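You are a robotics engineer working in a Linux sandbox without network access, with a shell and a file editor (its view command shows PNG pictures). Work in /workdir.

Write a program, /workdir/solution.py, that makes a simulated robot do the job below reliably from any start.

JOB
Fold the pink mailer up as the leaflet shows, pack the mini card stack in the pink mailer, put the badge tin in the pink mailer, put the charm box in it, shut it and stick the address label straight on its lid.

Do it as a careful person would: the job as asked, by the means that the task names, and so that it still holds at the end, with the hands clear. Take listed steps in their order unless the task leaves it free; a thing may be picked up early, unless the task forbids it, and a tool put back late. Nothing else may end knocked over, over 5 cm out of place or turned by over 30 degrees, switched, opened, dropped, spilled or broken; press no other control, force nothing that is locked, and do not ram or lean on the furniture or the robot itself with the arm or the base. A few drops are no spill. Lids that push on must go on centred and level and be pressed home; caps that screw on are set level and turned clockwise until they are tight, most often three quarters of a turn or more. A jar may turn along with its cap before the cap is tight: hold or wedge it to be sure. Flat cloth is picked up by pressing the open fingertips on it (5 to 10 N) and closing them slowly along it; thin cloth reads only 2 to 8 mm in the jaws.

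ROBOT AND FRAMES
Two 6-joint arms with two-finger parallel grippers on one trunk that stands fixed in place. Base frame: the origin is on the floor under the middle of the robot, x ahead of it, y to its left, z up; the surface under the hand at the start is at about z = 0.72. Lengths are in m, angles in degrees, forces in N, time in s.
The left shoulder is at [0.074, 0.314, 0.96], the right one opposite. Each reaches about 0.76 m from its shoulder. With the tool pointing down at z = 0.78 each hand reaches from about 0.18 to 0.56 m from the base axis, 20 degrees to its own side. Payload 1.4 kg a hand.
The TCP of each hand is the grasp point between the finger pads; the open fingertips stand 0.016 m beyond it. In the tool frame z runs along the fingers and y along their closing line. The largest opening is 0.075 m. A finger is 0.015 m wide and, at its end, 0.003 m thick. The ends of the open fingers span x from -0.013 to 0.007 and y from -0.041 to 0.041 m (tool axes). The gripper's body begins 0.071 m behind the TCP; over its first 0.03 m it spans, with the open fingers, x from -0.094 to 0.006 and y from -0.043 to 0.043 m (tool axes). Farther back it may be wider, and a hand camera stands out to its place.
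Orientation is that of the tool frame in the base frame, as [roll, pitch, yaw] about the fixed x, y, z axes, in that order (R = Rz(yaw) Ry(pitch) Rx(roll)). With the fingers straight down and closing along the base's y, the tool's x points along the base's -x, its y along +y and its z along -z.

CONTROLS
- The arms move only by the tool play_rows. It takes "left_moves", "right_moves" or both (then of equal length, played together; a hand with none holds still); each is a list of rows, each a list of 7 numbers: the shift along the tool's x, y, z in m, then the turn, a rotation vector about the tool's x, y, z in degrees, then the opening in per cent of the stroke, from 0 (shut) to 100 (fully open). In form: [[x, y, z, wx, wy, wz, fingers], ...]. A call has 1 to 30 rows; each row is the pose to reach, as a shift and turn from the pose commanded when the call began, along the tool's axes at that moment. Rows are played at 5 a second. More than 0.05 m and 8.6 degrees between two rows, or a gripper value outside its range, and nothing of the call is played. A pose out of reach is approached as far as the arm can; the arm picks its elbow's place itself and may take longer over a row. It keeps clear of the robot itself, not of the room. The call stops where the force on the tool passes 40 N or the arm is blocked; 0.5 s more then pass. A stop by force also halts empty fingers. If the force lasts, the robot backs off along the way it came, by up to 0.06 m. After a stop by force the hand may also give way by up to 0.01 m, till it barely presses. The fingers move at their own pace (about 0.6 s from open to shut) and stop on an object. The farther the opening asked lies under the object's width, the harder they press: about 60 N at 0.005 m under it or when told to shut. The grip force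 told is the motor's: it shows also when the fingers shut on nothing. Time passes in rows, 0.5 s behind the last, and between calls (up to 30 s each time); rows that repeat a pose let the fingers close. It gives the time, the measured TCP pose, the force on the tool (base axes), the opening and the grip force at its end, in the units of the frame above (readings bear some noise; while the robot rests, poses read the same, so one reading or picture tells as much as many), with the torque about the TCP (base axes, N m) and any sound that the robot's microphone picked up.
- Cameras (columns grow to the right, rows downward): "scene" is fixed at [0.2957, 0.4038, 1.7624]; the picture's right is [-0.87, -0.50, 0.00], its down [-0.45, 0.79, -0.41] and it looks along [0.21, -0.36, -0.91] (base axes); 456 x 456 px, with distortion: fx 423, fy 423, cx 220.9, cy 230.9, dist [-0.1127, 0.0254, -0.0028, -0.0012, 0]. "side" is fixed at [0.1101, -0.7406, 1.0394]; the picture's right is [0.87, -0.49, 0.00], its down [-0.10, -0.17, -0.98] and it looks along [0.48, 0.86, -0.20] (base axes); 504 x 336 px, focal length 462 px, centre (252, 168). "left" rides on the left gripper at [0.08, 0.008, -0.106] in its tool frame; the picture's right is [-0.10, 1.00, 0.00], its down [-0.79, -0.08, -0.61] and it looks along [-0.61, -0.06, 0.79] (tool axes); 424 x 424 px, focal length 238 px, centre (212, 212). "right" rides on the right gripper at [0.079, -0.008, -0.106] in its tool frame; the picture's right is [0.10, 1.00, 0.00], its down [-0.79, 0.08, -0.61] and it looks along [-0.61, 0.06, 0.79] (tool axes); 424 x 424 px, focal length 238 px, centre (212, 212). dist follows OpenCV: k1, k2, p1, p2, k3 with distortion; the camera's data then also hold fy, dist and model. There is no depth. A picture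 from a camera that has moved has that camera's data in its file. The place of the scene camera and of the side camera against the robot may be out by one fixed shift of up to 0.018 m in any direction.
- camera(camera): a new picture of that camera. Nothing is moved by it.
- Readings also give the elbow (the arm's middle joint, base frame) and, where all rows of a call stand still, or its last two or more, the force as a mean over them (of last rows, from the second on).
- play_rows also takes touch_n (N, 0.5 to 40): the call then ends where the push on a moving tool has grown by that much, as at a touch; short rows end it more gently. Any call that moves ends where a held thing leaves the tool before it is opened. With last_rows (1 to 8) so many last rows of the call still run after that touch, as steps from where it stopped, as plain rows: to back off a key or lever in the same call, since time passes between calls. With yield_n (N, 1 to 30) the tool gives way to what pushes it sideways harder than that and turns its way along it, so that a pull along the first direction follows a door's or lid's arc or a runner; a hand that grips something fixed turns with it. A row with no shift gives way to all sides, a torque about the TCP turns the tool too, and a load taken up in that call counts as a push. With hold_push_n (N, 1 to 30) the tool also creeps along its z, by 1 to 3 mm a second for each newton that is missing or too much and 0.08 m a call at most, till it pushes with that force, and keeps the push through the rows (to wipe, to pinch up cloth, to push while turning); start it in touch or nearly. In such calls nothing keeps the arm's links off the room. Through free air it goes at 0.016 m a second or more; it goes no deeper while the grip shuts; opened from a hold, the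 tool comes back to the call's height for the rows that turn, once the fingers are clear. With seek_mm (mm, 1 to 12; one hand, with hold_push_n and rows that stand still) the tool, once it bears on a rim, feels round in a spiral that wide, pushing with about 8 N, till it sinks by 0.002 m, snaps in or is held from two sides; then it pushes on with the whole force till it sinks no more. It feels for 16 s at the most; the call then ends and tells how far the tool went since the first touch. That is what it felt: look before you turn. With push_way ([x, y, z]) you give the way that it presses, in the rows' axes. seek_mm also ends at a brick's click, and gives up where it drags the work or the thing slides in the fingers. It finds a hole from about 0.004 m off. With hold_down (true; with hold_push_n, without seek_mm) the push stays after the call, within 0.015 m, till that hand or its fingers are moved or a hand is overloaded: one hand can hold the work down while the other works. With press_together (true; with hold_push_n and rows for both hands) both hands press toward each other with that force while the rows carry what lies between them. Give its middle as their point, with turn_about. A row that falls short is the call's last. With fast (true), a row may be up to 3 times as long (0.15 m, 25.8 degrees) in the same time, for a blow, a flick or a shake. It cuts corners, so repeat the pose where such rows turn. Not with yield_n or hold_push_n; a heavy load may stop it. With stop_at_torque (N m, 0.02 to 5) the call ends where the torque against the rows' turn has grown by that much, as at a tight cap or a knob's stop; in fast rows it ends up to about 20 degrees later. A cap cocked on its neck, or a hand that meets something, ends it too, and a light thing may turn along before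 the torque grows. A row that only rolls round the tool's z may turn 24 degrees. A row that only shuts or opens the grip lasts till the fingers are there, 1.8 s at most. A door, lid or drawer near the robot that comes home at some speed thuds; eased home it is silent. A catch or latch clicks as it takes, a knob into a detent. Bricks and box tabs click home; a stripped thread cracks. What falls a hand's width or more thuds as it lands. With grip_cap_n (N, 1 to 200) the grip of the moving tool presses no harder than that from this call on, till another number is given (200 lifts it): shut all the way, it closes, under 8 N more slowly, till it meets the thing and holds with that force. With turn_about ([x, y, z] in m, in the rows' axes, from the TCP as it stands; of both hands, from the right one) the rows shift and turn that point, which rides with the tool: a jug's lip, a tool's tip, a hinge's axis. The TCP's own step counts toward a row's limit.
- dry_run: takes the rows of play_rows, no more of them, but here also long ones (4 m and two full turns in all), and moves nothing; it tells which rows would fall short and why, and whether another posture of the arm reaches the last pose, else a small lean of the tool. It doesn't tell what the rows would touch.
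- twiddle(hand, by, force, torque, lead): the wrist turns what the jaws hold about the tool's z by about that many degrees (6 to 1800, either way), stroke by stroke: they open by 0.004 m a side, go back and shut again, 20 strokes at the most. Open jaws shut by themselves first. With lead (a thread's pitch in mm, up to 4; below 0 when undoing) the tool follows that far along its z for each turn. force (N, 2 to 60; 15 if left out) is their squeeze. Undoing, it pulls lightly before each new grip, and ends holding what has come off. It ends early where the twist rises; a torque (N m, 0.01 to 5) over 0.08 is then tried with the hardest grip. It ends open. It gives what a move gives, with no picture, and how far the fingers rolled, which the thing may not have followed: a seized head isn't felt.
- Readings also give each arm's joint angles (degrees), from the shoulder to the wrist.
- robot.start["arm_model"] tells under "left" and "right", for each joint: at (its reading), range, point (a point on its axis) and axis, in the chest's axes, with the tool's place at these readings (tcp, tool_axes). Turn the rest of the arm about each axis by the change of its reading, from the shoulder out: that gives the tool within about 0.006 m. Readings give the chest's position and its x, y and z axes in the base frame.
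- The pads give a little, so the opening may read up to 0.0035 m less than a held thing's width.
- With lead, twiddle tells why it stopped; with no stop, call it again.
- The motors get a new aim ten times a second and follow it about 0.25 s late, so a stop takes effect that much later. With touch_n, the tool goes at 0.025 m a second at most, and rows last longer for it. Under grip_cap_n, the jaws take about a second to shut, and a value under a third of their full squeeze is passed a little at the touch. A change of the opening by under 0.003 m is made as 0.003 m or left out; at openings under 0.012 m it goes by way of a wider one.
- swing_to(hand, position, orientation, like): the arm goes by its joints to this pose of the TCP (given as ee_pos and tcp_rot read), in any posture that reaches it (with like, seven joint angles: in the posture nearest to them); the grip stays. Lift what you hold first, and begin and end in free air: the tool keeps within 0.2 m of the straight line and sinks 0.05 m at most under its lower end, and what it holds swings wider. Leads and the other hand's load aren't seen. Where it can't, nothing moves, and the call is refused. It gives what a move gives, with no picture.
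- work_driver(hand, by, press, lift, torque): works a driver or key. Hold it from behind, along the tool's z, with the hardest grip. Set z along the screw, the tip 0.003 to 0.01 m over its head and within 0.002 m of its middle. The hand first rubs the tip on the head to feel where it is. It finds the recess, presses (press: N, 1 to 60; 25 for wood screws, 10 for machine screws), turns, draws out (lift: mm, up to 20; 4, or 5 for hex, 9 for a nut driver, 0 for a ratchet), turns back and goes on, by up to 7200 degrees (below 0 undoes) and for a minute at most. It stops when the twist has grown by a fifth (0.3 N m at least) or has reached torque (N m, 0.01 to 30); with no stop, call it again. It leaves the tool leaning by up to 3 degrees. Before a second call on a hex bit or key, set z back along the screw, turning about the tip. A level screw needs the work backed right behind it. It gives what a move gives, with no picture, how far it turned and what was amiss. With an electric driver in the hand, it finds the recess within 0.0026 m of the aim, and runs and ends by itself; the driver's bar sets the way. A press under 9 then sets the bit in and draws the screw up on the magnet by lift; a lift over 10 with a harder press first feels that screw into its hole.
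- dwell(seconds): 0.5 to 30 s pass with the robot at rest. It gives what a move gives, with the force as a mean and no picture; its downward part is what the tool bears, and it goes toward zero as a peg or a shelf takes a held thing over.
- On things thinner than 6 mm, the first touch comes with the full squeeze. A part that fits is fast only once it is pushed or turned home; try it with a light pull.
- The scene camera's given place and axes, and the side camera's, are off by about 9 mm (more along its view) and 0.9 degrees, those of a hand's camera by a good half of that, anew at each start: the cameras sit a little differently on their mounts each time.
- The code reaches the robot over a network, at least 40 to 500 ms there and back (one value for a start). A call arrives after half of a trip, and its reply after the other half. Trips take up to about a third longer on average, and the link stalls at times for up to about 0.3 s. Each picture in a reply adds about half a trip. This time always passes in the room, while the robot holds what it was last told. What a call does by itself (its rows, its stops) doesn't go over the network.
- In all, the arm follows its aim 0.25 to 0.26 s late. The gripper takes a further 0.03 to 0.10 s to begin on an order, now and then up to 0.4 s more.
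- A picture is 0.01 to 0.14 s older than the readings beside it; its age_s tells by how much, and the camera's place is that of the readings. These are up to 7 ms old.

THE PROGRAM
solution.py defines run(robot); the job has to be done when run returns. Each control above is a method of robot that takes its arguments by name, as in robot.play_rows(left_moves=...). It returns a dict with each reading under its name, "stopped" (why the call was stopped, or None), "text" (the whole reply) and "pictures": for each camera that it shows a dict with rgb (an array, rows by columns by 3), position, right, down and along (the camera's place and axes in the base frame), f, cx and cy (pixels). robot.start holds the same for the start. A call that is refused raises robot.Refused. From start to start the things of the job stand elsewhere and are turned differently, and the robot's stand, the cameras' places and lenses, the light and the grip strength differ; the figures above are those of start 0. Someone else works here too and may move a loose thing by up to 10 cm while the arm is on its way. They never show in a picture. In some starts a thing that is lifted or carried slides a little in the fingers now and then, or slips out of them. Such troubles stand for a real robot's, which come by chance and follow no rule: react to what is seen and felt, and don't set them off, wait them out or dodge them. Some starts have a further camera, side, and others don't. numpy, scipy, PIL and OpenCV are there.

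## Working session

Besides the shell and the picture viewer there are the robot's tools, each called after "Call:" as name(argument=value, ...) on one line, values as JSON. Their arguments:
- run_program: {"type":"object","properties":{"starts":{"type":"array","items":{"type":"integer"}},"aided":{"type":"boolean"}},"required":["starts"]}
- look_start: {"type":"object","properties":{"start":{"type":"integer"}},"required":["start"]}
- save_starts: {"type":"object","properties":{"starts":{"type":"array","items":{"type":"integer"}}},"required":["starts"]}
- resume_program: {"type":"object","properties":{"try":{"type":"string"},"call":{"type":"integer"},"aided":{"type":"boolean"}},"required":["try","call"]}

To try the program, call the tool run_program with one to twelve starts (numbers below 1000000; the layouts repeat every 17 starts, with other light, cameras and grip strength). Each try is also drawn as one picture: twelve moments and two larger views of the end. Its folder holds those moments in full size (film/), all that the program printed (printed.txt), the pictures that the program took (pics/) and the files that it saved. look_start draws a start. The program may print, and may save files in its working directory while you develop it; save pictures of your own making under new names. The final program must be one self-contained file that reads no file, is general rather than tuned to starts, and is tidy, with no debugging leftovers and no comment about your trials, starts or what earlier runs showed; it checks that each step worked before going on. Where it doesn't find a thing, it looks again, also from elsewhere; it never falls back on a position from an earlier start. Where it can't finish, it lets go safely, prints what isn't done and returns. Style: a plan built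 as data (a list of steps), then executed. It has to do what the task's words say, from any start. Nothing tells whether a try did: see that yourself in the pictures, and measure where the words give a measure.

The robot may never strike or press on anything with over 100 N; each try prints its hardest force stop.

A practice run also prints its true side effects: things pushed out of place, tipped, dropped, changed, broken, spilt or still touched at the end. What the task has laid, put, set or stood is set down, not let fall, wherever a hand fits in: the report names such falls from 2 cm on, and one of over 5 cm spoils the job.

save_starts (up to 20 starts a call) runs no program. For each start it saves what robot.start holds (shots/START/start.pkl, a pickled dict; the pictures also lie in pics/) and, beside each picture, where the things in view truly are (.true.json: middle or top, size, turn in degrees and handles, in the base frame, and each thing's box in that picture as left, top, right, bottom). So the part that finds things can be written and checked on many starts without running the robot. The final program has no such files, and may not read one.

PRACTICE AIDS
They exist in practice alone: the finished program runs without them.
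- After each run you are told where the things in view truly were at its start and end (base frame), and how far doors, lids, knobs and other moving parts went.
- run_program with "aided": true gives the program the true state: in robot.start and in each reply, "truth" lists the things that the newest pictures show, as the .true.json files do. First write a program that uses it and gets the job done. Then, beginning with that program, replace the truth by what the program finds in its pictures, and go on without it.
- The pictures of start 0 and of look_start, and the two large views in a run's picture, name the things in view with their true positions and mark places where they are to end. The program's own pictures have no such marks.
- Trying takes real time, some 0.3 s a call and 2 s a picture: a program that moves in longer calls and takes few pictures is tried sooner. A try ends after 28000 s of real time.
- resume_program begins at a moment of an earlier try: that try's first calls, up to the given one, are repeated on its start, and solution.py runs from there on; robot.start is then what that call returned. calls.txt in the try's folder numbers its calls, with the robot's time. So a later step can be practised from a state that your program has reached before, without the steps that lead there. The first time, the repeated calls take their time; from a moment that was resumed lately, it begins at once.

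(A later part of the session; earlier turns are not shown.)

Call:
run_program(starts=[6,15,10,4,11,12,8], aided=true)

```text
start 6: the program ran to its end; ended at 510 s after 234 calls; force stops 1, the hardest at 49 N; side effects: none; picture: runs/046_start6/film.png
truly, at the start (base frame, m): pink mailer middle [0.379, 0.035, 0.721], turned -98.0 degrees; mini card stack middle [0.535, 0.41, 0.734], turned 20.0 degrees; pink mailer inside top [0.383, 0.034, 0.723], turned -98.0 degrees; badge tin middle [0.579, 0.329, 0.734], turned 6.0 degrees; charm box middle [0.576, 0.234, 0.734], turned 11.0 degrees; address label middle [0.458, -0.385, 0.795], turned -66.0 degrees; pink mailer right front ear middle [0.284, -0.061, 0.721], turned to -0.0 degrees (shut 90.0, open 0.0); pink mailer front wall middle [0.297, 0.046, 0.721], turned to 0.0 degrees (shut 90.0, open 0.0); pink mailer right outer wall middle [0.363, -0.084, 0.721], turned to -0.0 degrees (shut 90.0, open 0.0); pink mailer right wall top middle [0.358, -0.118, 0.721], turned to -0.0 degrees (shut 90.0, open 0.0); pink mailer right inner wall middle [0.354, -0.152, 0.721], turned to -0.0 degrees (shut 90.0, open 0.0); pink mailer right back ear middle [0.445, -0.082, 0.721], turned to 0.0 degrees (shut 90.0, open 0.0); pink mailer back wall middle [0.461, 0.024, 0.721], turned to -0.0 degrees (shut 90.0, open 0.0); pink mailer left front ear middle [0.312, 0.152, 0.721], turned to -0.0 degrees (shut 90.0, open 0.0); pink mailer left outer wall middle [0.395, 0.154, 0.721], turned to -0.0 degrees (shut 90.0, open 0.0); pink mailer right lid wing middle [0.528, -0.086, 0.721], turned to 0.0 degrees (shut 90.0, open 0.0)
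truly, at the end (base frame, m): pink mailer middle [0.465, 0.01, 0.722], turned -37.0 degrees; mini card stack middle [0.535, 0.41, 0.734], turned 20.0 degrees; pink mailer inside top [0.467, 0.014, 0.723], turned -37.0 degrees; badge tin middle [0.579, 0.329, 0.734], turned 6.0 degrees; charm box middle [0.576, 0.234, 0.734], turned 11.0 degrees; address label middle [0.458, -0.385, 0.795], turned -66.0 degrees; label feeder middle [0.498, -0.367, 0.757], turned -66.0 degrees; gift project board middle [0.551, 0.32, 0.723], turned 16.0 degrees; pink mailer left lid wing middle [0.433, 0.135, 0.831], turned to 10.0 degrees (shut 90.0, open 0.0); pink mailer left inner wall middle [0.314, 0.123, 0.722], turned to -0.1 degrees (shut 90.0, open 0.0); pink mailer left back ear middle [0.415, 0.124, 0.75], turned to -1.3 degrees (shut 90.0, open 0.0)
truly, parts that move: pink mailer right front ear turns from 90 (shut) to 0 (open) degrees: -0 at the start, -0 to 1.2 on the way, 1.1 at the end; pink mailer front wall turns from 90 (shut) to 0 (open) degrees: 0 at the start, 0 to 46.8 on the way, 21.2 at the end; pink mailer right outer wall turns from 90 (shut) to 0 (open) degrees: -0 at the start, -0 to 2.6 on the way, -0 at the end; pink mailer right wall top turns from 90 (shut) to 0 (open) degrees: -0 at the start, -0.1 to 1.2 on the way, 0.6 at the end; pink mailer right inner wall turns from 90 (shut) to 0 (open) degrees: -0 at the start, -0 to -0 on the way, 0 at the end; pink mailer right back ear turns from 90 (shut) to 0 (open) degrees: 0 at the start, -6.5 to 0.3 on the way, -1.3 at the end; pink mailer back wall turns from 90 (shut) to 0 (open) degrees: -0 at the start, -0.1 to 138.1 on the way, 72.8 at the end; pink mailer left front ear turns from 90 (shut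) to 0 (open) degrees: -0 at the start, -0 to -0 on the way, 0 at the end

start 15: the program ran to its end; ended at 539 s after 286 calls; force stops 0; side effects: none; picture: runs/046_start15/film.png
truly, at the start (base frame, m): pink mailer middle [0.407, -0.016, 0.721], turned -105.0 degrees; mini card stack middle [0.285, 0.364, 0.734], turned 99.0 degrees; pink mailer inside top [0.411, -0.017, 0.723], turned -105.0 degrees; badge tin middle [0.373, 0.392, 0.734], turned 85.0 degrees; charm box middle [0.466, 0.37, 0.734], turned 90.0 degrees; address label middle [0.425, -0.42, 0.795], turned -100.0 degrees; label feeder middle [0.468, -0.427, 0.757], turned -100.0 degrees; gift project board middle [0.376, 0.362, 0.723], turned 95.0 degrees; pink mailer left front ear middle [0.356, 0.109, 0.721], turned to -0.0 degrees (shut 90.0, open 0.0); pink mailer left inner wall middle [0.456, 0.166, 0.721], turned to -0.0 degrees (shut 90.0, open 0.0); pink mailer right inner wall middle [0.358, -0.198, 0.721], turned to -0.0 degrees (shut 90.0, open 0.0); pink mailer left wall top middle [0.447, 0.133, 0.721], turned to -0.0 degrees (shut 90.0, open 0.0); pink mailer left outer wall middle [0.438, 0.1, 0.721], turned to -0.0 degrees (shut 90.0, open 0.0); pink mailer right wall top middle [0.367, -0.166, 0.721], turned to -0.0 degrees (shut 90.0, open 0.0); pink mailer front wall middle [0.327, 0.005, 0.721], turned to 0.0 degrees (shut 90.0, open 0.0); pink mailer right outer wall middle [0.376, -0.132, 0.721], turned to -0.0 degrees (shut 90.0, open 0.0)
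truly, at the end (base frame, m): pink mailer middle [0.391, -0.052, 0.721], turned -83.0 degrees; mini card stack middle [0.285, 0.364, 0.734], turned 99.0 degrees; pink mailer inside top [0.395, -0.052, 0.723], turned -83.0 degrees; badge tin middle [0.373, 0.392, 0.734], turned 85.0 degrees; charm box middle [0.466, 0.37, 0.734], turned 90.0 degrees; address label middle [0.425, -0.42, 0.795], turned -100.0 degrees; gift project board middle [0.376, 0.362, 0.723], turned 95.0 degrees; label feeder middle [0.468, -0.427, 0.757], turned -100.0 degrees; pink mailer right inner wall middle [0.415, -0.239, 0.722], turned to 0.1 degrees (shut 90.0, open 0.0); pink mailer right wall top middle [0.41, -0.206, 0.722], turned to -0.0 degrees (shut 90.0, open 0.0); pink mailer right front ear middle [0.334, -0.141, 0.755], turned to 98.7 degrees (shut 90.0, open 0.0); pink mailer right outer wall middle [0.406, -0.171, 0.722], turned to 0.0 degrees (shut 90.0, open 0.0)
truly, parts that move: pink mailer left front ear turns from 90 (shut) to 0 (open) degrees: -0 at the start, -0 to 0.1 on the way, 0.1 at the end; pink mailer left inner wall turns from 90 (shut) to 0 (open) degrees: -0 at the start, -0 to 0.1 on the way, 0 at the end; pink mailer right inner wall turns from 90 (shut) to 0 (open) degrees: -0 at the start, -0 to 0.2 on the way, 0.1 at the end; pink mailer left wall top turns from 90 (shut) to 0 (open) degrees: -0 at the start, -0.1 to -0 on the way, -0.1 at the end; pink mailer left outer wall turns from 90 (shut) to 0 (open) degrees: -0 at the start, -0 to 0.2 on the way, 0 at the end; pink mailer right wall top turns from 90 (shut) to 0 (open) degrees: -0 at the start, -0 to 0.4 on the way, -0 at the end; pink mailer front wall turns from 90 (shut) to 0 (open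) degrees: 0 at the start, 0 to 66.8 on the way, 28.4 at the end; pink mailer right outer wall turns from 90 (shut) to 0 (open) degrees: -0 at the start, -0.1 to 3.4 on the way, 0 at the end

start 10: the program ran to its end; ended at 852 s after 486 calls; force stops 0; side effects: none; picture: runs/046_start10/film.png
truly, at the start (base frame, m): pink mailer middle [0.343, -0.035, 0.721], turned -111.0 degrees; mini card stack middle [0.353, 0.382, 0.734], turned 81.0 degrees; pink mailer inside top [0.347, -0.036, 0.723], turned -111.0 degrees; badge tin middle [0.445, 0.382, 0.734], turned 67.0 degrees; charm box middle [0.526, 0.333, 0.734], turned 72.0 degrees; address label middle [0.381, -0.304, 0.795], turned -101.0 degrees; pink mailer front wall middle [0.266, -0.005, 0.721], turned to 0.0 degrees (shut 90.0, open 0.0); pink mailer right front ear middle [0.228, -0.106, 0.721], turned to -0.0 degrees (shut 90.0, open 0.0); pink mailer left front ear middle [0.306, 0.095, 0.721], turned to -0.0 degrees (shut 90.0, open 0.0); pink mailer right outer wall middle [0.3, -0.147, 0.721], turned to -0.0 degrees (shut 90.0, open 0.0); pink mailer right wall top middle [0.288, -0.179, 0.721], turned to -0.0 degrees (shut 90.0, open 0.0); pink mailer left outer wall middle [0.386, 0.077, 0.721], turned to -0.0 degrees (shut 90.0, open 0.0); pink mailer back wall middle [0.421, -0.065, 0.721], turned to -0.0 degrees (shut 90.0, open 0.0); pink mailer right back ear middle [0.381, -0.164, 0.721], turned to 0.0 degrees (shut 90.0, open 0.0); pink mailer right inner wall middle [0.275, -0.211, 0.721], turned to -0.0 degrees (shut 90.0, open 0.0); pink mailer left wall top middle [0.399, 0.11, 0.721], turned to -0.0 degrees (shut 90.0, open 0.0)
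truly, at the end (base frame, m): pink mailer middle [0.393, 0.034, 0.722], turned -86.0 degrees; mini card stack middle [0.353, 0.382, 0.734], turned 81.0 degrees; pink mailer inside top [0.397, 0.034, 0.723], turned -86.0 degrees; badge tin middle [0.445, 0.382, 0.734], turned 67.0 degrees; charm box middle [0.526, 0.333, 0.734], turned 72.0 degrees; address label middle [0.381, -0.304, 0.795], turned -101.0 degrees; label feeder middle [0.424, -0.312, 0.757], turned -101.0 degrees; gift project board middle [0.438, 0.353, 0.723], turned 77.0 degrees; pink mailer left inner wall middle [0.384, 0.148, 0.817], turned to 22.5 degrees (shut 90.0, open 0.0); pink mailer left wall top middle [0.384, 0.148, 0.783], turned to 1.9 degrees (shut 90.0, open 0.0); pink mailer left outer wall middle [0.385, 0.134, 0.751], turned to 67.0 degrees (shut 90.0, open 0.0)
truly, parts that move: pink mailer front wall turns from 90 (shut) to 0 (open) degrees: 0 at the start, 0 to 109.7 on the way, 51.5 at the end; pink mailer right front ear turns from 90 (shut) to 0 (open) degrees: -0 at the start, -0 to 172 on the way, 98.7 at the end; pink mailer left front ear turns from 90 (shut) to 0 (open) degrees: -0 at the start, -0 to 172 on the way, 99.3 at the end; pink mailer right outer wall turns from 90 (shut) to 0 (open) degrees: -0 at the start, -0.1 to 3.4 on the way, 0 at the end; pink mailer right wall top turns from 90 (shut) to 0 (open) degrees: -0 at the start, -0.7 to 4 on the way, -0.3 at the end; pink mailer left outer wall turns from 90 (shut) to 0 (open) degrees: -0 at the start, -0.1 to 120.2 on the way, 67 at the end; pink mailer back wall turns from 90 (shut) to 0 (open) degrees: -0 at the start, -0.1 to 120.3 on the way, 55 at the end; pink mailer right back ear turns from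 90 (shut) to 0 (open) degrees: 0 at the start, -4 to 163.9 on the way, 94.2 at the end

start 4: the program ran to its end; ended at 219 s after 143 calls; force stops 0; side effects: none; picture: runs/046_start4/film.png
truly, at the start (base frame, m): pink mailer middle [0.464, -0.037, 0.721], turned -104.0 degrees; mini card stack middle [0.553, 0.348, 0.734], turned -85.0 degrees; pink mailer inside top [0.468, -0.038, 0.723], turned -104.0 degrees; badge tin middle [0.464, 0.327, 0.734], turned -99.0 degrees; charm box middle [0.373, 0.355, 0.734], turned -94.0 degrees; address label middle [0.507, -0.438, 0.795], turned -90.0 degrees; pink mailer right front ear middle [0.359, -0.121, 0.721], turned to -0.0 degrees (shut 90.0, open 0.0); pink mailer front wall middle [0.384, -0.017, 0.721], turned to 0.0 degrees (shut 90.0, open 0.0); pink mailer right outer wall middle [0.435, -0.153, 0.721], turned to -0.0 degrees (shut 90.0, open 0.0); pink mailer right wall top middle [0.426, -0.187, 0.721], turned to -0.0 degrees (shut 90.0, open 0.0); pink mailer right inner wall middle [0.418, -0.22, 0.721], turned to -0.0 degrees (shut 90.0, open 0.0); pink mailer right back ear middle [0.517, -0.161, 0.721], turned to 0.0 degrees (shut 90.0, open 0.0); pink mailer left front ear middle [0.412, 0.087, 0.721], turned to -0.0 degrees (shut 90.0, open 0.0); pink mailer back wall middle [0.545, -0.057, 0.721], turned to -0.0 degrees (shut 90.0, open 0.0); pink mailer left outer wall middle [0.494, 0.079, 0.721], turned to -0.0 degrees (shut 90.0, open 0.0); gift project board middle [0.463, 0.357, 0.723], turned -89.0 degrees
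truly, at the end (base frame, m): pink mailer middle [0.393, -0.057, 0.722], turned -82.0 degrees; mini card stack middle [0.553, 0.348, 0.734], turned -85.0 degrees; pink mailer inside top [0.397, -0.057, 0.723], turned -82.0 degrees; badge tin middle [0.464, 0.327, 0.734], turned -99.0 degrees; charm box middle [0.373, 0.355, 0.734], turned -94.0 degrees; address label middle [0.507, -0.438, 0.795], turned -90.0 degrees; pink mailer left lid wing middle [0.542, 0.064, 0.726], turned to 12.2 degrees (shut 90.0, open 0.0); pink mailer left back ear middle [0.459, 0.061, 0.722], turned to 0.2 degrees (shut 90.0, open 0.0); pink mailer lid middle [0.556, -0.034, 0.722], turned to 0.0 degrees (shut 90.0, open 0.0); pink mailer back wall middle [0.475, -0.046, 0.722], turned to -0.1 degrees (shut 90.0, open 0.0); pink mailer tuck flap middle [0.633, -0.023, 0.722], turned to 0.3 degrees (shut 90.0, open 0.0); pink mailer left outer wall middle [0.376, 0.062, 0.722], turned to 0.1 degrees (shut 90.0, open 0.0); pink mailer left wall top middle [0.371, 0.096, 0.722], turned to -0.1 degrees (shut 90.0, open 0.0); pink mailer right lid wing middle [0.57, -0.133, 0.722], turned to 0.1 degrees (shut 90.0, open 0.0); pink mailer left inner wall middle [0.367, 0.13, 0.722], turned to 0.1 degrees (shut 90.0, open 0.0); pink mailer right back ear middle [0.489, -0.152, 0.722], turned to 0.2 degrees (shut 90.0, open 0.0)
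truly, parts that move: pink mailer right front ear turns from 90 (shut) to 0 (open) degrees: -0 at the start, -0 to -0 on the way, 0 at the end; pink mailer front wall turns from 90 (shut) to 0 (open) degrees: 0 at the start, 0 to 57.1 on the way, 24.5 at the end; pink mailer right outer wall turns from 90 (shut) to 0 (open) degrees: -0 at the start, -0 to 0.4 on the way, -0 at the end; pink mailer right wall top turns from 90 (shut) to 0 (open) degrees: -0 at the start, -0 to -0 on the way, 0 at the end; pink mailer right inner wall turns from 90 (shut) to 0 (open) degrees: -0 at the start, -0 to -0 on the way, -0 at the end; pink mailer right back ear turns from 90 (shut) to 0 (open) degrees: 0 at the start, 0 to 0.2 on the way, 0.2 at the end; pink mailer left front ear turns from 90 (shut) to 0 (open) degrees: -0 at the start, -0 to -0 on the way, 0 at the end; pink mailer back wall turns from 90 (shut) to 0 (open) degrees: -0 at the start, -0.1 to -0 on the way, -0.1 at the end

start 11: the program ran to its end; ended at 479 s after 252 calls; force stops 0; side effects: none; picture: runs/046_start11/film.png
truly, at the start (base frame, m): pink mailer middle [0.309, -0.099, 0.721], turned -96.0 degrees; mini card stack middle [0.588, 0.169, 0.734], turned -105.0 degrees; pink mailer inside top [0.313, -0.099, 0.723], turned -96.0 degrees; badge tin middle [0.497, 0.179, 0.734], turned -119.0 degrees; charm box middle [0.421, 0.236, 0.734], turned -114.0 degrees; address label middle [0.422, -0.469, 0.795], turned -90.0 degrees; pink mailer left inner wall middle [0.327, 0.089, 0.721], turned to -0.0 degrees (shut 90.0, open 0.0); pink mailer left wall top middle [0.324, 0.055, 0.721], turned to -0.0 degrees (shut 90.0, open 0.0); pink mailer left outer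 wall middle [0.32, 0.021, 0.721], turned to -0.0 degrees (shut 90.0, open 0.0); gift project board middle [0.506, 0.207, 0.723], turned -109.0 degrees; pink mailer left back ear middle [0.4, 0.0, 0.721], turned to 0.0 degrees (shut 90.0, open 0.0); pink mailer left front ear middle [0.238, 0.016, 0.721], turned to -0.0 degrees (shut 90.0, open 0.0); pink mailer right outer wall middle [0.297, -0.218, 0.721], turned to -0.0 degrees (shut 90.0, open 0.0); pink mailer front wall middle [0.226, -0.091, 0.721], turned to 0.0 degrees (shut 90.0, open 0.0); pink mailer right front ear middle [0.217, -0.198, 0.721], turned to -0.0 degrees (shut 90.0, open 0.0); pink mailer left lid wing middle [0.482, -0.015, 0.721], turned to 0.0 degrees (shut 90.0, open 0.0)
truly, at the end (base frame, m): pink mailer middle [0.367, -0.091, 0.721], turned -78.0 degrees; mini card stack middle [0.588, 0.169, 0.734], turned -105.0 degrees; pink mailer inside top [0.37, -0.09, 0.723], turned -78.0 degrees; badge tin middle [0.507, 0.229, 0.734], turned -128.0 degrees; charm box middle [0.421, 0.236, 0.734], turned -114.0 degrees; address label middle [0.422, -0.469, 0.795], turned -90.0 degrees; label feeder middle [0.466, -0.469, 0.757], turned -90.0 degrees; pink mailer right inner wall middle [0.406, -0.275, 0.722], turned to -0.0 degrees (shut 90.0, open 0.0); pink mailer right wall top middle [0.399, -0.242, 0.722], turned to 0.6 degrees (shut 90.0, open 0.0); pink mailer right front ear middle [0.319, -0.186, 0.756], turned to 92.9 degrees (shut 90.0, open 0.0); pink mailer right outer wall middle [0.392, -0.208, 0.722], turned to 0.0 degrees (shut 90.0, open 0.0); pink mailer right back ear middle [0.436, -0.163, 0.759], turned to 90.3 degrees (shut 90.0, open 0.0)
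truly, parts that move: pink mailer left inner wall turns from 90 (shut) to 0 (open) degrees: -0 at the start, -0.1 to -0 on the way, -0 at the end; pink mailer left wall top turns from 90 (shut) to 0 (open) degrees: -0 at the start, -0.1 to -0 on the way, 0 at the end; pink mailer left outer wall turns from 90 (shut) to 0 (open) degrees: -0 at the start, -0 to 0.3 on the way, 0 at the end; pink mailer left back ear turns from 90 (shut) to 0 (open) degrees: 0 at the start, 0 to 0.3 on the way, 0.3 at the end; pink mailer left front ear turns from 90 (shut) to 0 (open) degrees: -0 at the start, -0 to 0.1 on the way, 0 at the end; pink mailer right outer wall turns from 90 (shut) to 0 (open) degrees: -0 at the start, -0 to 4.2 on the way, 0 at the end; pink mailer front wall turns from 90 (shut) to 0 (open) degrees: 0 at the start, 0 to 66.3 on the way, 29.5 at the end; pink mailer right front ear turns from 90 (shut) to 0 (open) degrees: -0 at the start, -1.4 to 163.1 on the way, 92.9 at the end

start 12: the program ran to its end; ended at 509 s after 271 calls; force stops 2, the hardest at 40 N; side effects: none; picture: runs/046_start12/film.png
truly, at the start (base frame, m): pink mailer middle [0.273, -0.031, 0.721], turned -65.0 degrees; mini card stack middle [0.356, 0.334, 0.734], turned 82.0 degrees; pink mailer inside top [0.277, -0.03, 0.723], turned -65.0 degrees; badge tin middle [0.448, 0.336, 0.734], turned 68.0 degrees; charm box middle [0.53, 0.288, 0.734], turned 73.0 degrees; address label middle [0.388, -0.345, 0.795], turned -98.0 degrees; pink mailer front wall middle [0.198, -0.066, 0.721], turned to 0.0 degrees (shut 90.0, open 0.0); pink mailer back wall middle [0.349, 0.003, 0.721], turned to -0.0 degrees (shut 90.0, open 0.0); pink mailer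 right outer wall middle [0.323, -0.14, 0.721], turned to -0.0 degrees (shut 90.0, open 0.0); pink mailer right front ear middle [0.244, -0.163, 0.721], turned to -0.0 degrees (shut 90.0, open 0.0); pink mailer right back ear middle [0.392, -0.095, 0.721], turned to 0.0 degrees (shut 90.0, open 0.0); pink mailer right wall top middle [0.338, -0.172, 0.721], turned to -0.0 degrees (shut 90.0, open 0.0); pink mailer left outer wall middle [0.223, 0.078, 0.721], turned to -0.0 degrees (shut 90.0, open 0.0); pink mailer left front ear middle [0.154, 0.032, 0.721], turned to -0.0 degrees (shut 90.0, open 0.0); pink mailer left back ear middle [0.302, 0.1, 0.721], turned to 0.0 degrees (shut 90.0, open 0.0); pink mailer right inner wall middle [0.352, -0.203, 0.721], turned to -0.0 degrees (shut 90.0, open 0.0)
truly, at the end (base frame, m): pink mailer middle [0.414, -0.026, 0.721], turned -89.0 degrees; mini card stack middle [0.356, 0.334, 0.734], turned 82.0 degrees; pink mailer inside top [0.418, -0.026, 0.723], turned -89.0 degrees; badge tin middle [0.448, 0.336, 0.734], turned 68.0 degrees; charm box middle [0.53, 0.288, 0.734], turned 73.0 degrees; address label middle [0.388, -0.345, 0.795], turned -98.0 degrees; label feeder middle [0.431, -0.352, 0.757], turned -98.0 degrees; gift project board middle [0.442, 0.306, 0.723], turned 78.0 degrees; pink mailer right inner wall middle [0.417, -0.215, 0.722], turned to -0.0 degrees (shut 90.0, open 0.0); pink mailer right wall top middle [0.417, -0.181, 0.722], turned to 0.6 degrees (shut 90.0, open 0.0); pink mailer right outer wall middle [0.416, -0.146, 0.722], turned to 0.1 degrees (shut 90.0, open 0.0); pink mailer right front ear middle [0.359, -0.108, 0.759], turned to 98.7 degrees (shut 90.0, open 0.0); pink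 mailer left inner wall middle [0.41, 0.163, 0.722], turned to -0.0 degrees (shut 90.0, open 0.0)
truly, parts that move: pink mailer front wall turns from 90 (shut) to 0 (open) degrees: 0 at the start, 0 to 90.3 on the way, 46.2 at the end; pink mailer back wall turns from 90 (shut) to 0 (open) degrees: -0 at the start, -0.1 to 63.6 on the way, 57.1 at the end; pink mailer right outer wall turns from 90 (shut) to 0 (open) degrees: -0 at the start, -0 to 3 on the way, 0.1 at the end; pink mailer right front ear turns from 90 (shut) to 0 (open) degrees: -0 at the start, -0 to 172 on the way, 98.7 at the end; pink mailer right back ear turns from 90 (shut) to 0 (open) degrees: 0 at the start, -3.3 to 165 on the way, 94.2 at the end; pink mailer right wall top turns from 90 (shut) to 0 (open) degrees: -0 at the start, -0 to 0.7 on the way, 0.6 at the end; pink mailer left outer wall turns from 90 (shut) to 0 (open) degrees: -0 at the start, -0 to 0.2 on the way, 0 at the end; pink mailer left front ear turns from 90 (shut) to 0 (open) degrees: -0 at the start, -0 to 12.9 on the way, 0.6 at the end

start 8: the program ran to its end; ended at 1103 s after 633 calls; force stops 0; side effects: none; picture: runs/046_start8/film.png
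truly, at the start (base frame, m): pink mailer middle [0.42, -0.17, 0.721], turned -105.0 degrees; mini card stack middle [0.36, 0.145, 0.734], turned 112.0 degrees; pink mailer inside top [0.423, -0.171, 0.723], turned -105.0 degrees; badge tin middle [0.44, 0.191, 0.734], turned 98.0 degrees; charm box middle [0.534, 0.19, 0.734], turned 103.0 degrees; address label middle [0.456, -0.515, 0.795], turned -55.0 degrees; pink mailer front wall middle [0.34, -0.148, 0.721], turned to 0.0 degrees (shut 90.0, open 0.0); pink mailer right front ear middle [0.313, -0.253, 0.721], turned to -0.0 degrees (shut 90.0, open 0.0); pink mailer right outer wall middle [0.389, -0.286, 0.721], turned to -0.0 degrees (shut 90.0, open 0.0); pink mailer right wall top middle [0.38, -0.319, 0.721], turned to -0.0 degrees (shut 90.0, open 0.0); pink mailer left front ear middle [0.368, -0.045, 0.721], turned to -0.0 degrees (shut 90.0, open 0.0); pink mailer back wall middle [0.5, -0.191, 0.721], turned to -0.0 degrees (shut 90.0, open 0.0); pink mailer right inner wall middle [0.371, -0.352, 0.721], turned to -0.0 degrees (shut 90.0, open 0.0); pink mailer right back ear middle [0.471, -0.295, 0.721], turned to 0.0 degrees (shut 90.0, open 0.0); pink mailer left outer wall middle [0.45, -0.054, 0.721], turned to -0.0 degrees (shut 90.0, open 0.0); pink mailer left wall top middle [0.459, -0.02, 0.721], turned to -0.0 degrees (shut 90.0, open 0.0)
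truly, at the end (base frame, m): pink mailer middle [0.363, -0.137, 0.721], turned -96.0 degrees; mini card stack middle [0.344, 0.192, 0.734], turned 102.0 degrees; pink mailer inside top [0.367, -0.138, 0.723], turned -96.0 degrees; badge tin middle [0.429, 0.225, 0.734], turned 86.0 degrees; charm box middle [0.521, 0.205, 0.734], turned 89.0 degrees; address label middle [0.456, -0.515, 0.795], turned -55.0 degrees; label feeder middle [0.492, -0.49, 0.757], turned -55.0 degrees; pink mailer right wall top middle [0.351, -0.251, 0.782], turned to 41.9 degrees (shut 90.0, open 0.0); pink mailer right inner wall middle [0.353, -0.232, 0.809], turned to 22.0 degrees (shut 90.0, open 0.0); pink mailer right outer wall middle [0.352, -0.239, 0.75], turned to 64.0 degrees (shut 90.0, open 0.0); pink mailer right lid wing middle [0.46, -0.248, 0.819], turned to 0.3 degrees (shut 90.0, open 0.0); pink mailer right front ear middle [0.312, -0.215, 0.758], turned to 94.5 degrees (shut 90.0, open 0.0); pink mailer right back ear middle [0.401, -0.225, 0.759], turned to 93.9 degrees (shut 90.0, open 0.0); gift project board middle [0.431, 0.197, 0.723], turned 95.0 degrees; pink mailer front wall middle [0.3, -0.13, 0.75], turned to 65.9 degrees (shut 90.0, open 0.0); pink mailer lid middle [0.471, -0.149, 0.819], turned to -0.3 degrees (shut 90.0, open 0.0)
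truly, parts that move: pink mailer front wall turns from 90 (shut) to 0 (open) degrees: 0 at the start, 0 to 137.5 on the way, 65.9 at the end; pink mailer right front ear turns from 90 (shut) to 0 (open) degrees: -0 at the start, -5.4 to 164.6 on the way, 94.5 at the end; pink mailer right outer wall turns from 90 (shut) to 0 (open) degrees: -0 at the start, -0.7 to 110.9 on the way, 64 at the end; pink mailer right wall top turns from 90 (shut) to 0 (open) degrees: -0 at the start, -3 to 81.7 on the way, 41.9 at the end; pink mailer left front ear turns from 90 (shut) to 0 (open) degrees: -0 at the start, -5.4 to 167.7 on the way, 95.4 at the end; pink mailer back wall turns from 90 (shut) to 0 (open) degrees: -0 at the start, -0.1 to 137.1 on the way, 60.1 at the end; pink mailer right inner wall turns from 90 (shut) to 0 (open) degrees: -0 at the start, -0.4 to 48.8 on the way, 22 at the end; pink mailer right back ear turns from 90 (shut) to 0 (open) degrees: 0 at the start, -5.1 to 163.3 on the way, 93.9 at the end
```

```bash
cd /workdir && ls src dev && wc -l src/* && cat dev/p.sh && cat src/y1.py
```

```text
dev:
arm.py
c1.py
c2.py
c3.py
c4.py
c5.py
c6.py
c7.py
c8.py
cal.pkl
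cal2.pkl
d1.py
d2.py
e1.py
e10.py
e11.py
e12.py
e13.py
e14.py
e2.py
e3.py
e4.py
e5.py
e6.py
e7.py
e8.py
e9.py
f1.py
f2.py
f3.py
f4.py
g1.py
g2.py
g3.py
kin.py
lib0.py
lib1.py
lib2.py
lib3.py
loc.py
loc2.py
m.sh
m1.py
mk.py
mk2.py
o.sh
out.txt
p.sh
p1.py
p2.py
places.pkl
plan.py
roll.sh
s1.py
s2.py
s3.py
see.py
sim.py
t1.py
t2.py
t3.py
t4.py
t5.py
t6.py
t7.py
t8.py
t9.py
top.py

src:
a_geom.py
b_arm.py
c_cell.py
d_see.py
e_things.py
f_fold.py
h_label.py
x_dev.py
y1.py
y2.py
y3.py
  205 src/a_geom.py
  149 src/b_arm.py
  269 src/c_cell.py
  358 src/d_see.py
   88 src/e_things.py
  521 src/f_fold.py
   32 src/h_label.py
  143 src/x_dev.py
   10 src/y1.py
    3 src/y2.py
   39 src/y3.py
 1817 total
#!/bin/bash
# p.sh RUN START [from-regex] [drop-regex]
cd /workdir; echo "== $1 $2"; sed -n "/${3:->> }/,\$p" runs/$1_start$2/out.txt | grep -v "level\|NO WAY\|thread\|^  File\|^    [a-z~^]\|^ *[~^]" | grep -v "${4:-^   look}" | sed -E 's/ 72[12]\.[0-9]?\]/]/; s/ [a-z]+~?=-?(0\.[0-9]|1\.[0-9])\b//g; s/ [a-z]+~=[-0-9.]+//g; s/ lag \[[^]]*\]//; s/ +/ /g; s/\[ /[/g; s/stopped in row/row/; s/\(the readings.*//' | cut -c1-${W:-170}
def place(c): slide(c,good_places(c)[0])
def todo(kind):
    top,secs=((126,10),(135,12),(150,15))[kind]
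    return [(place,),(pry,'front wall',(RIGHT,LEFT),(-50,-25,25,50),17,13,20,35),(pry,'left lid wing',(LEFT,RIGHT),(-58,),17,7,13),(raise_back_wall,LEFT,126,12)]+[(carry_over,BACK,top,secs)]*(kind>0)+[(carry_over,FRONT,top,secs),(fold_ear,RIGHT,FRONT),(fold_ear,RIGHT,BACK),(fold_ear,LEFT,FRONT),(fold_ear,LEFT,BACK),
      (pry,'left inner wall',(LEFT,),(-25,0,25),17,7,14),(roll_in,LEFT),(pry,'right inner wall',(RIGHT,),(-25,0,25),17,7,14),(roll_in,RIGHT)]
def main(c):
    c.begin()
    if c.mock and not c.step: c.robot.set(**SET); c.wait(.5); c.cheat()
    steps(c,*todo({6:2,15:1,10:0,4:2,11:1,12:0,8:2}.get(START%17,2))[FROM:TO])
FROM=0;TO=99;SET={}
```

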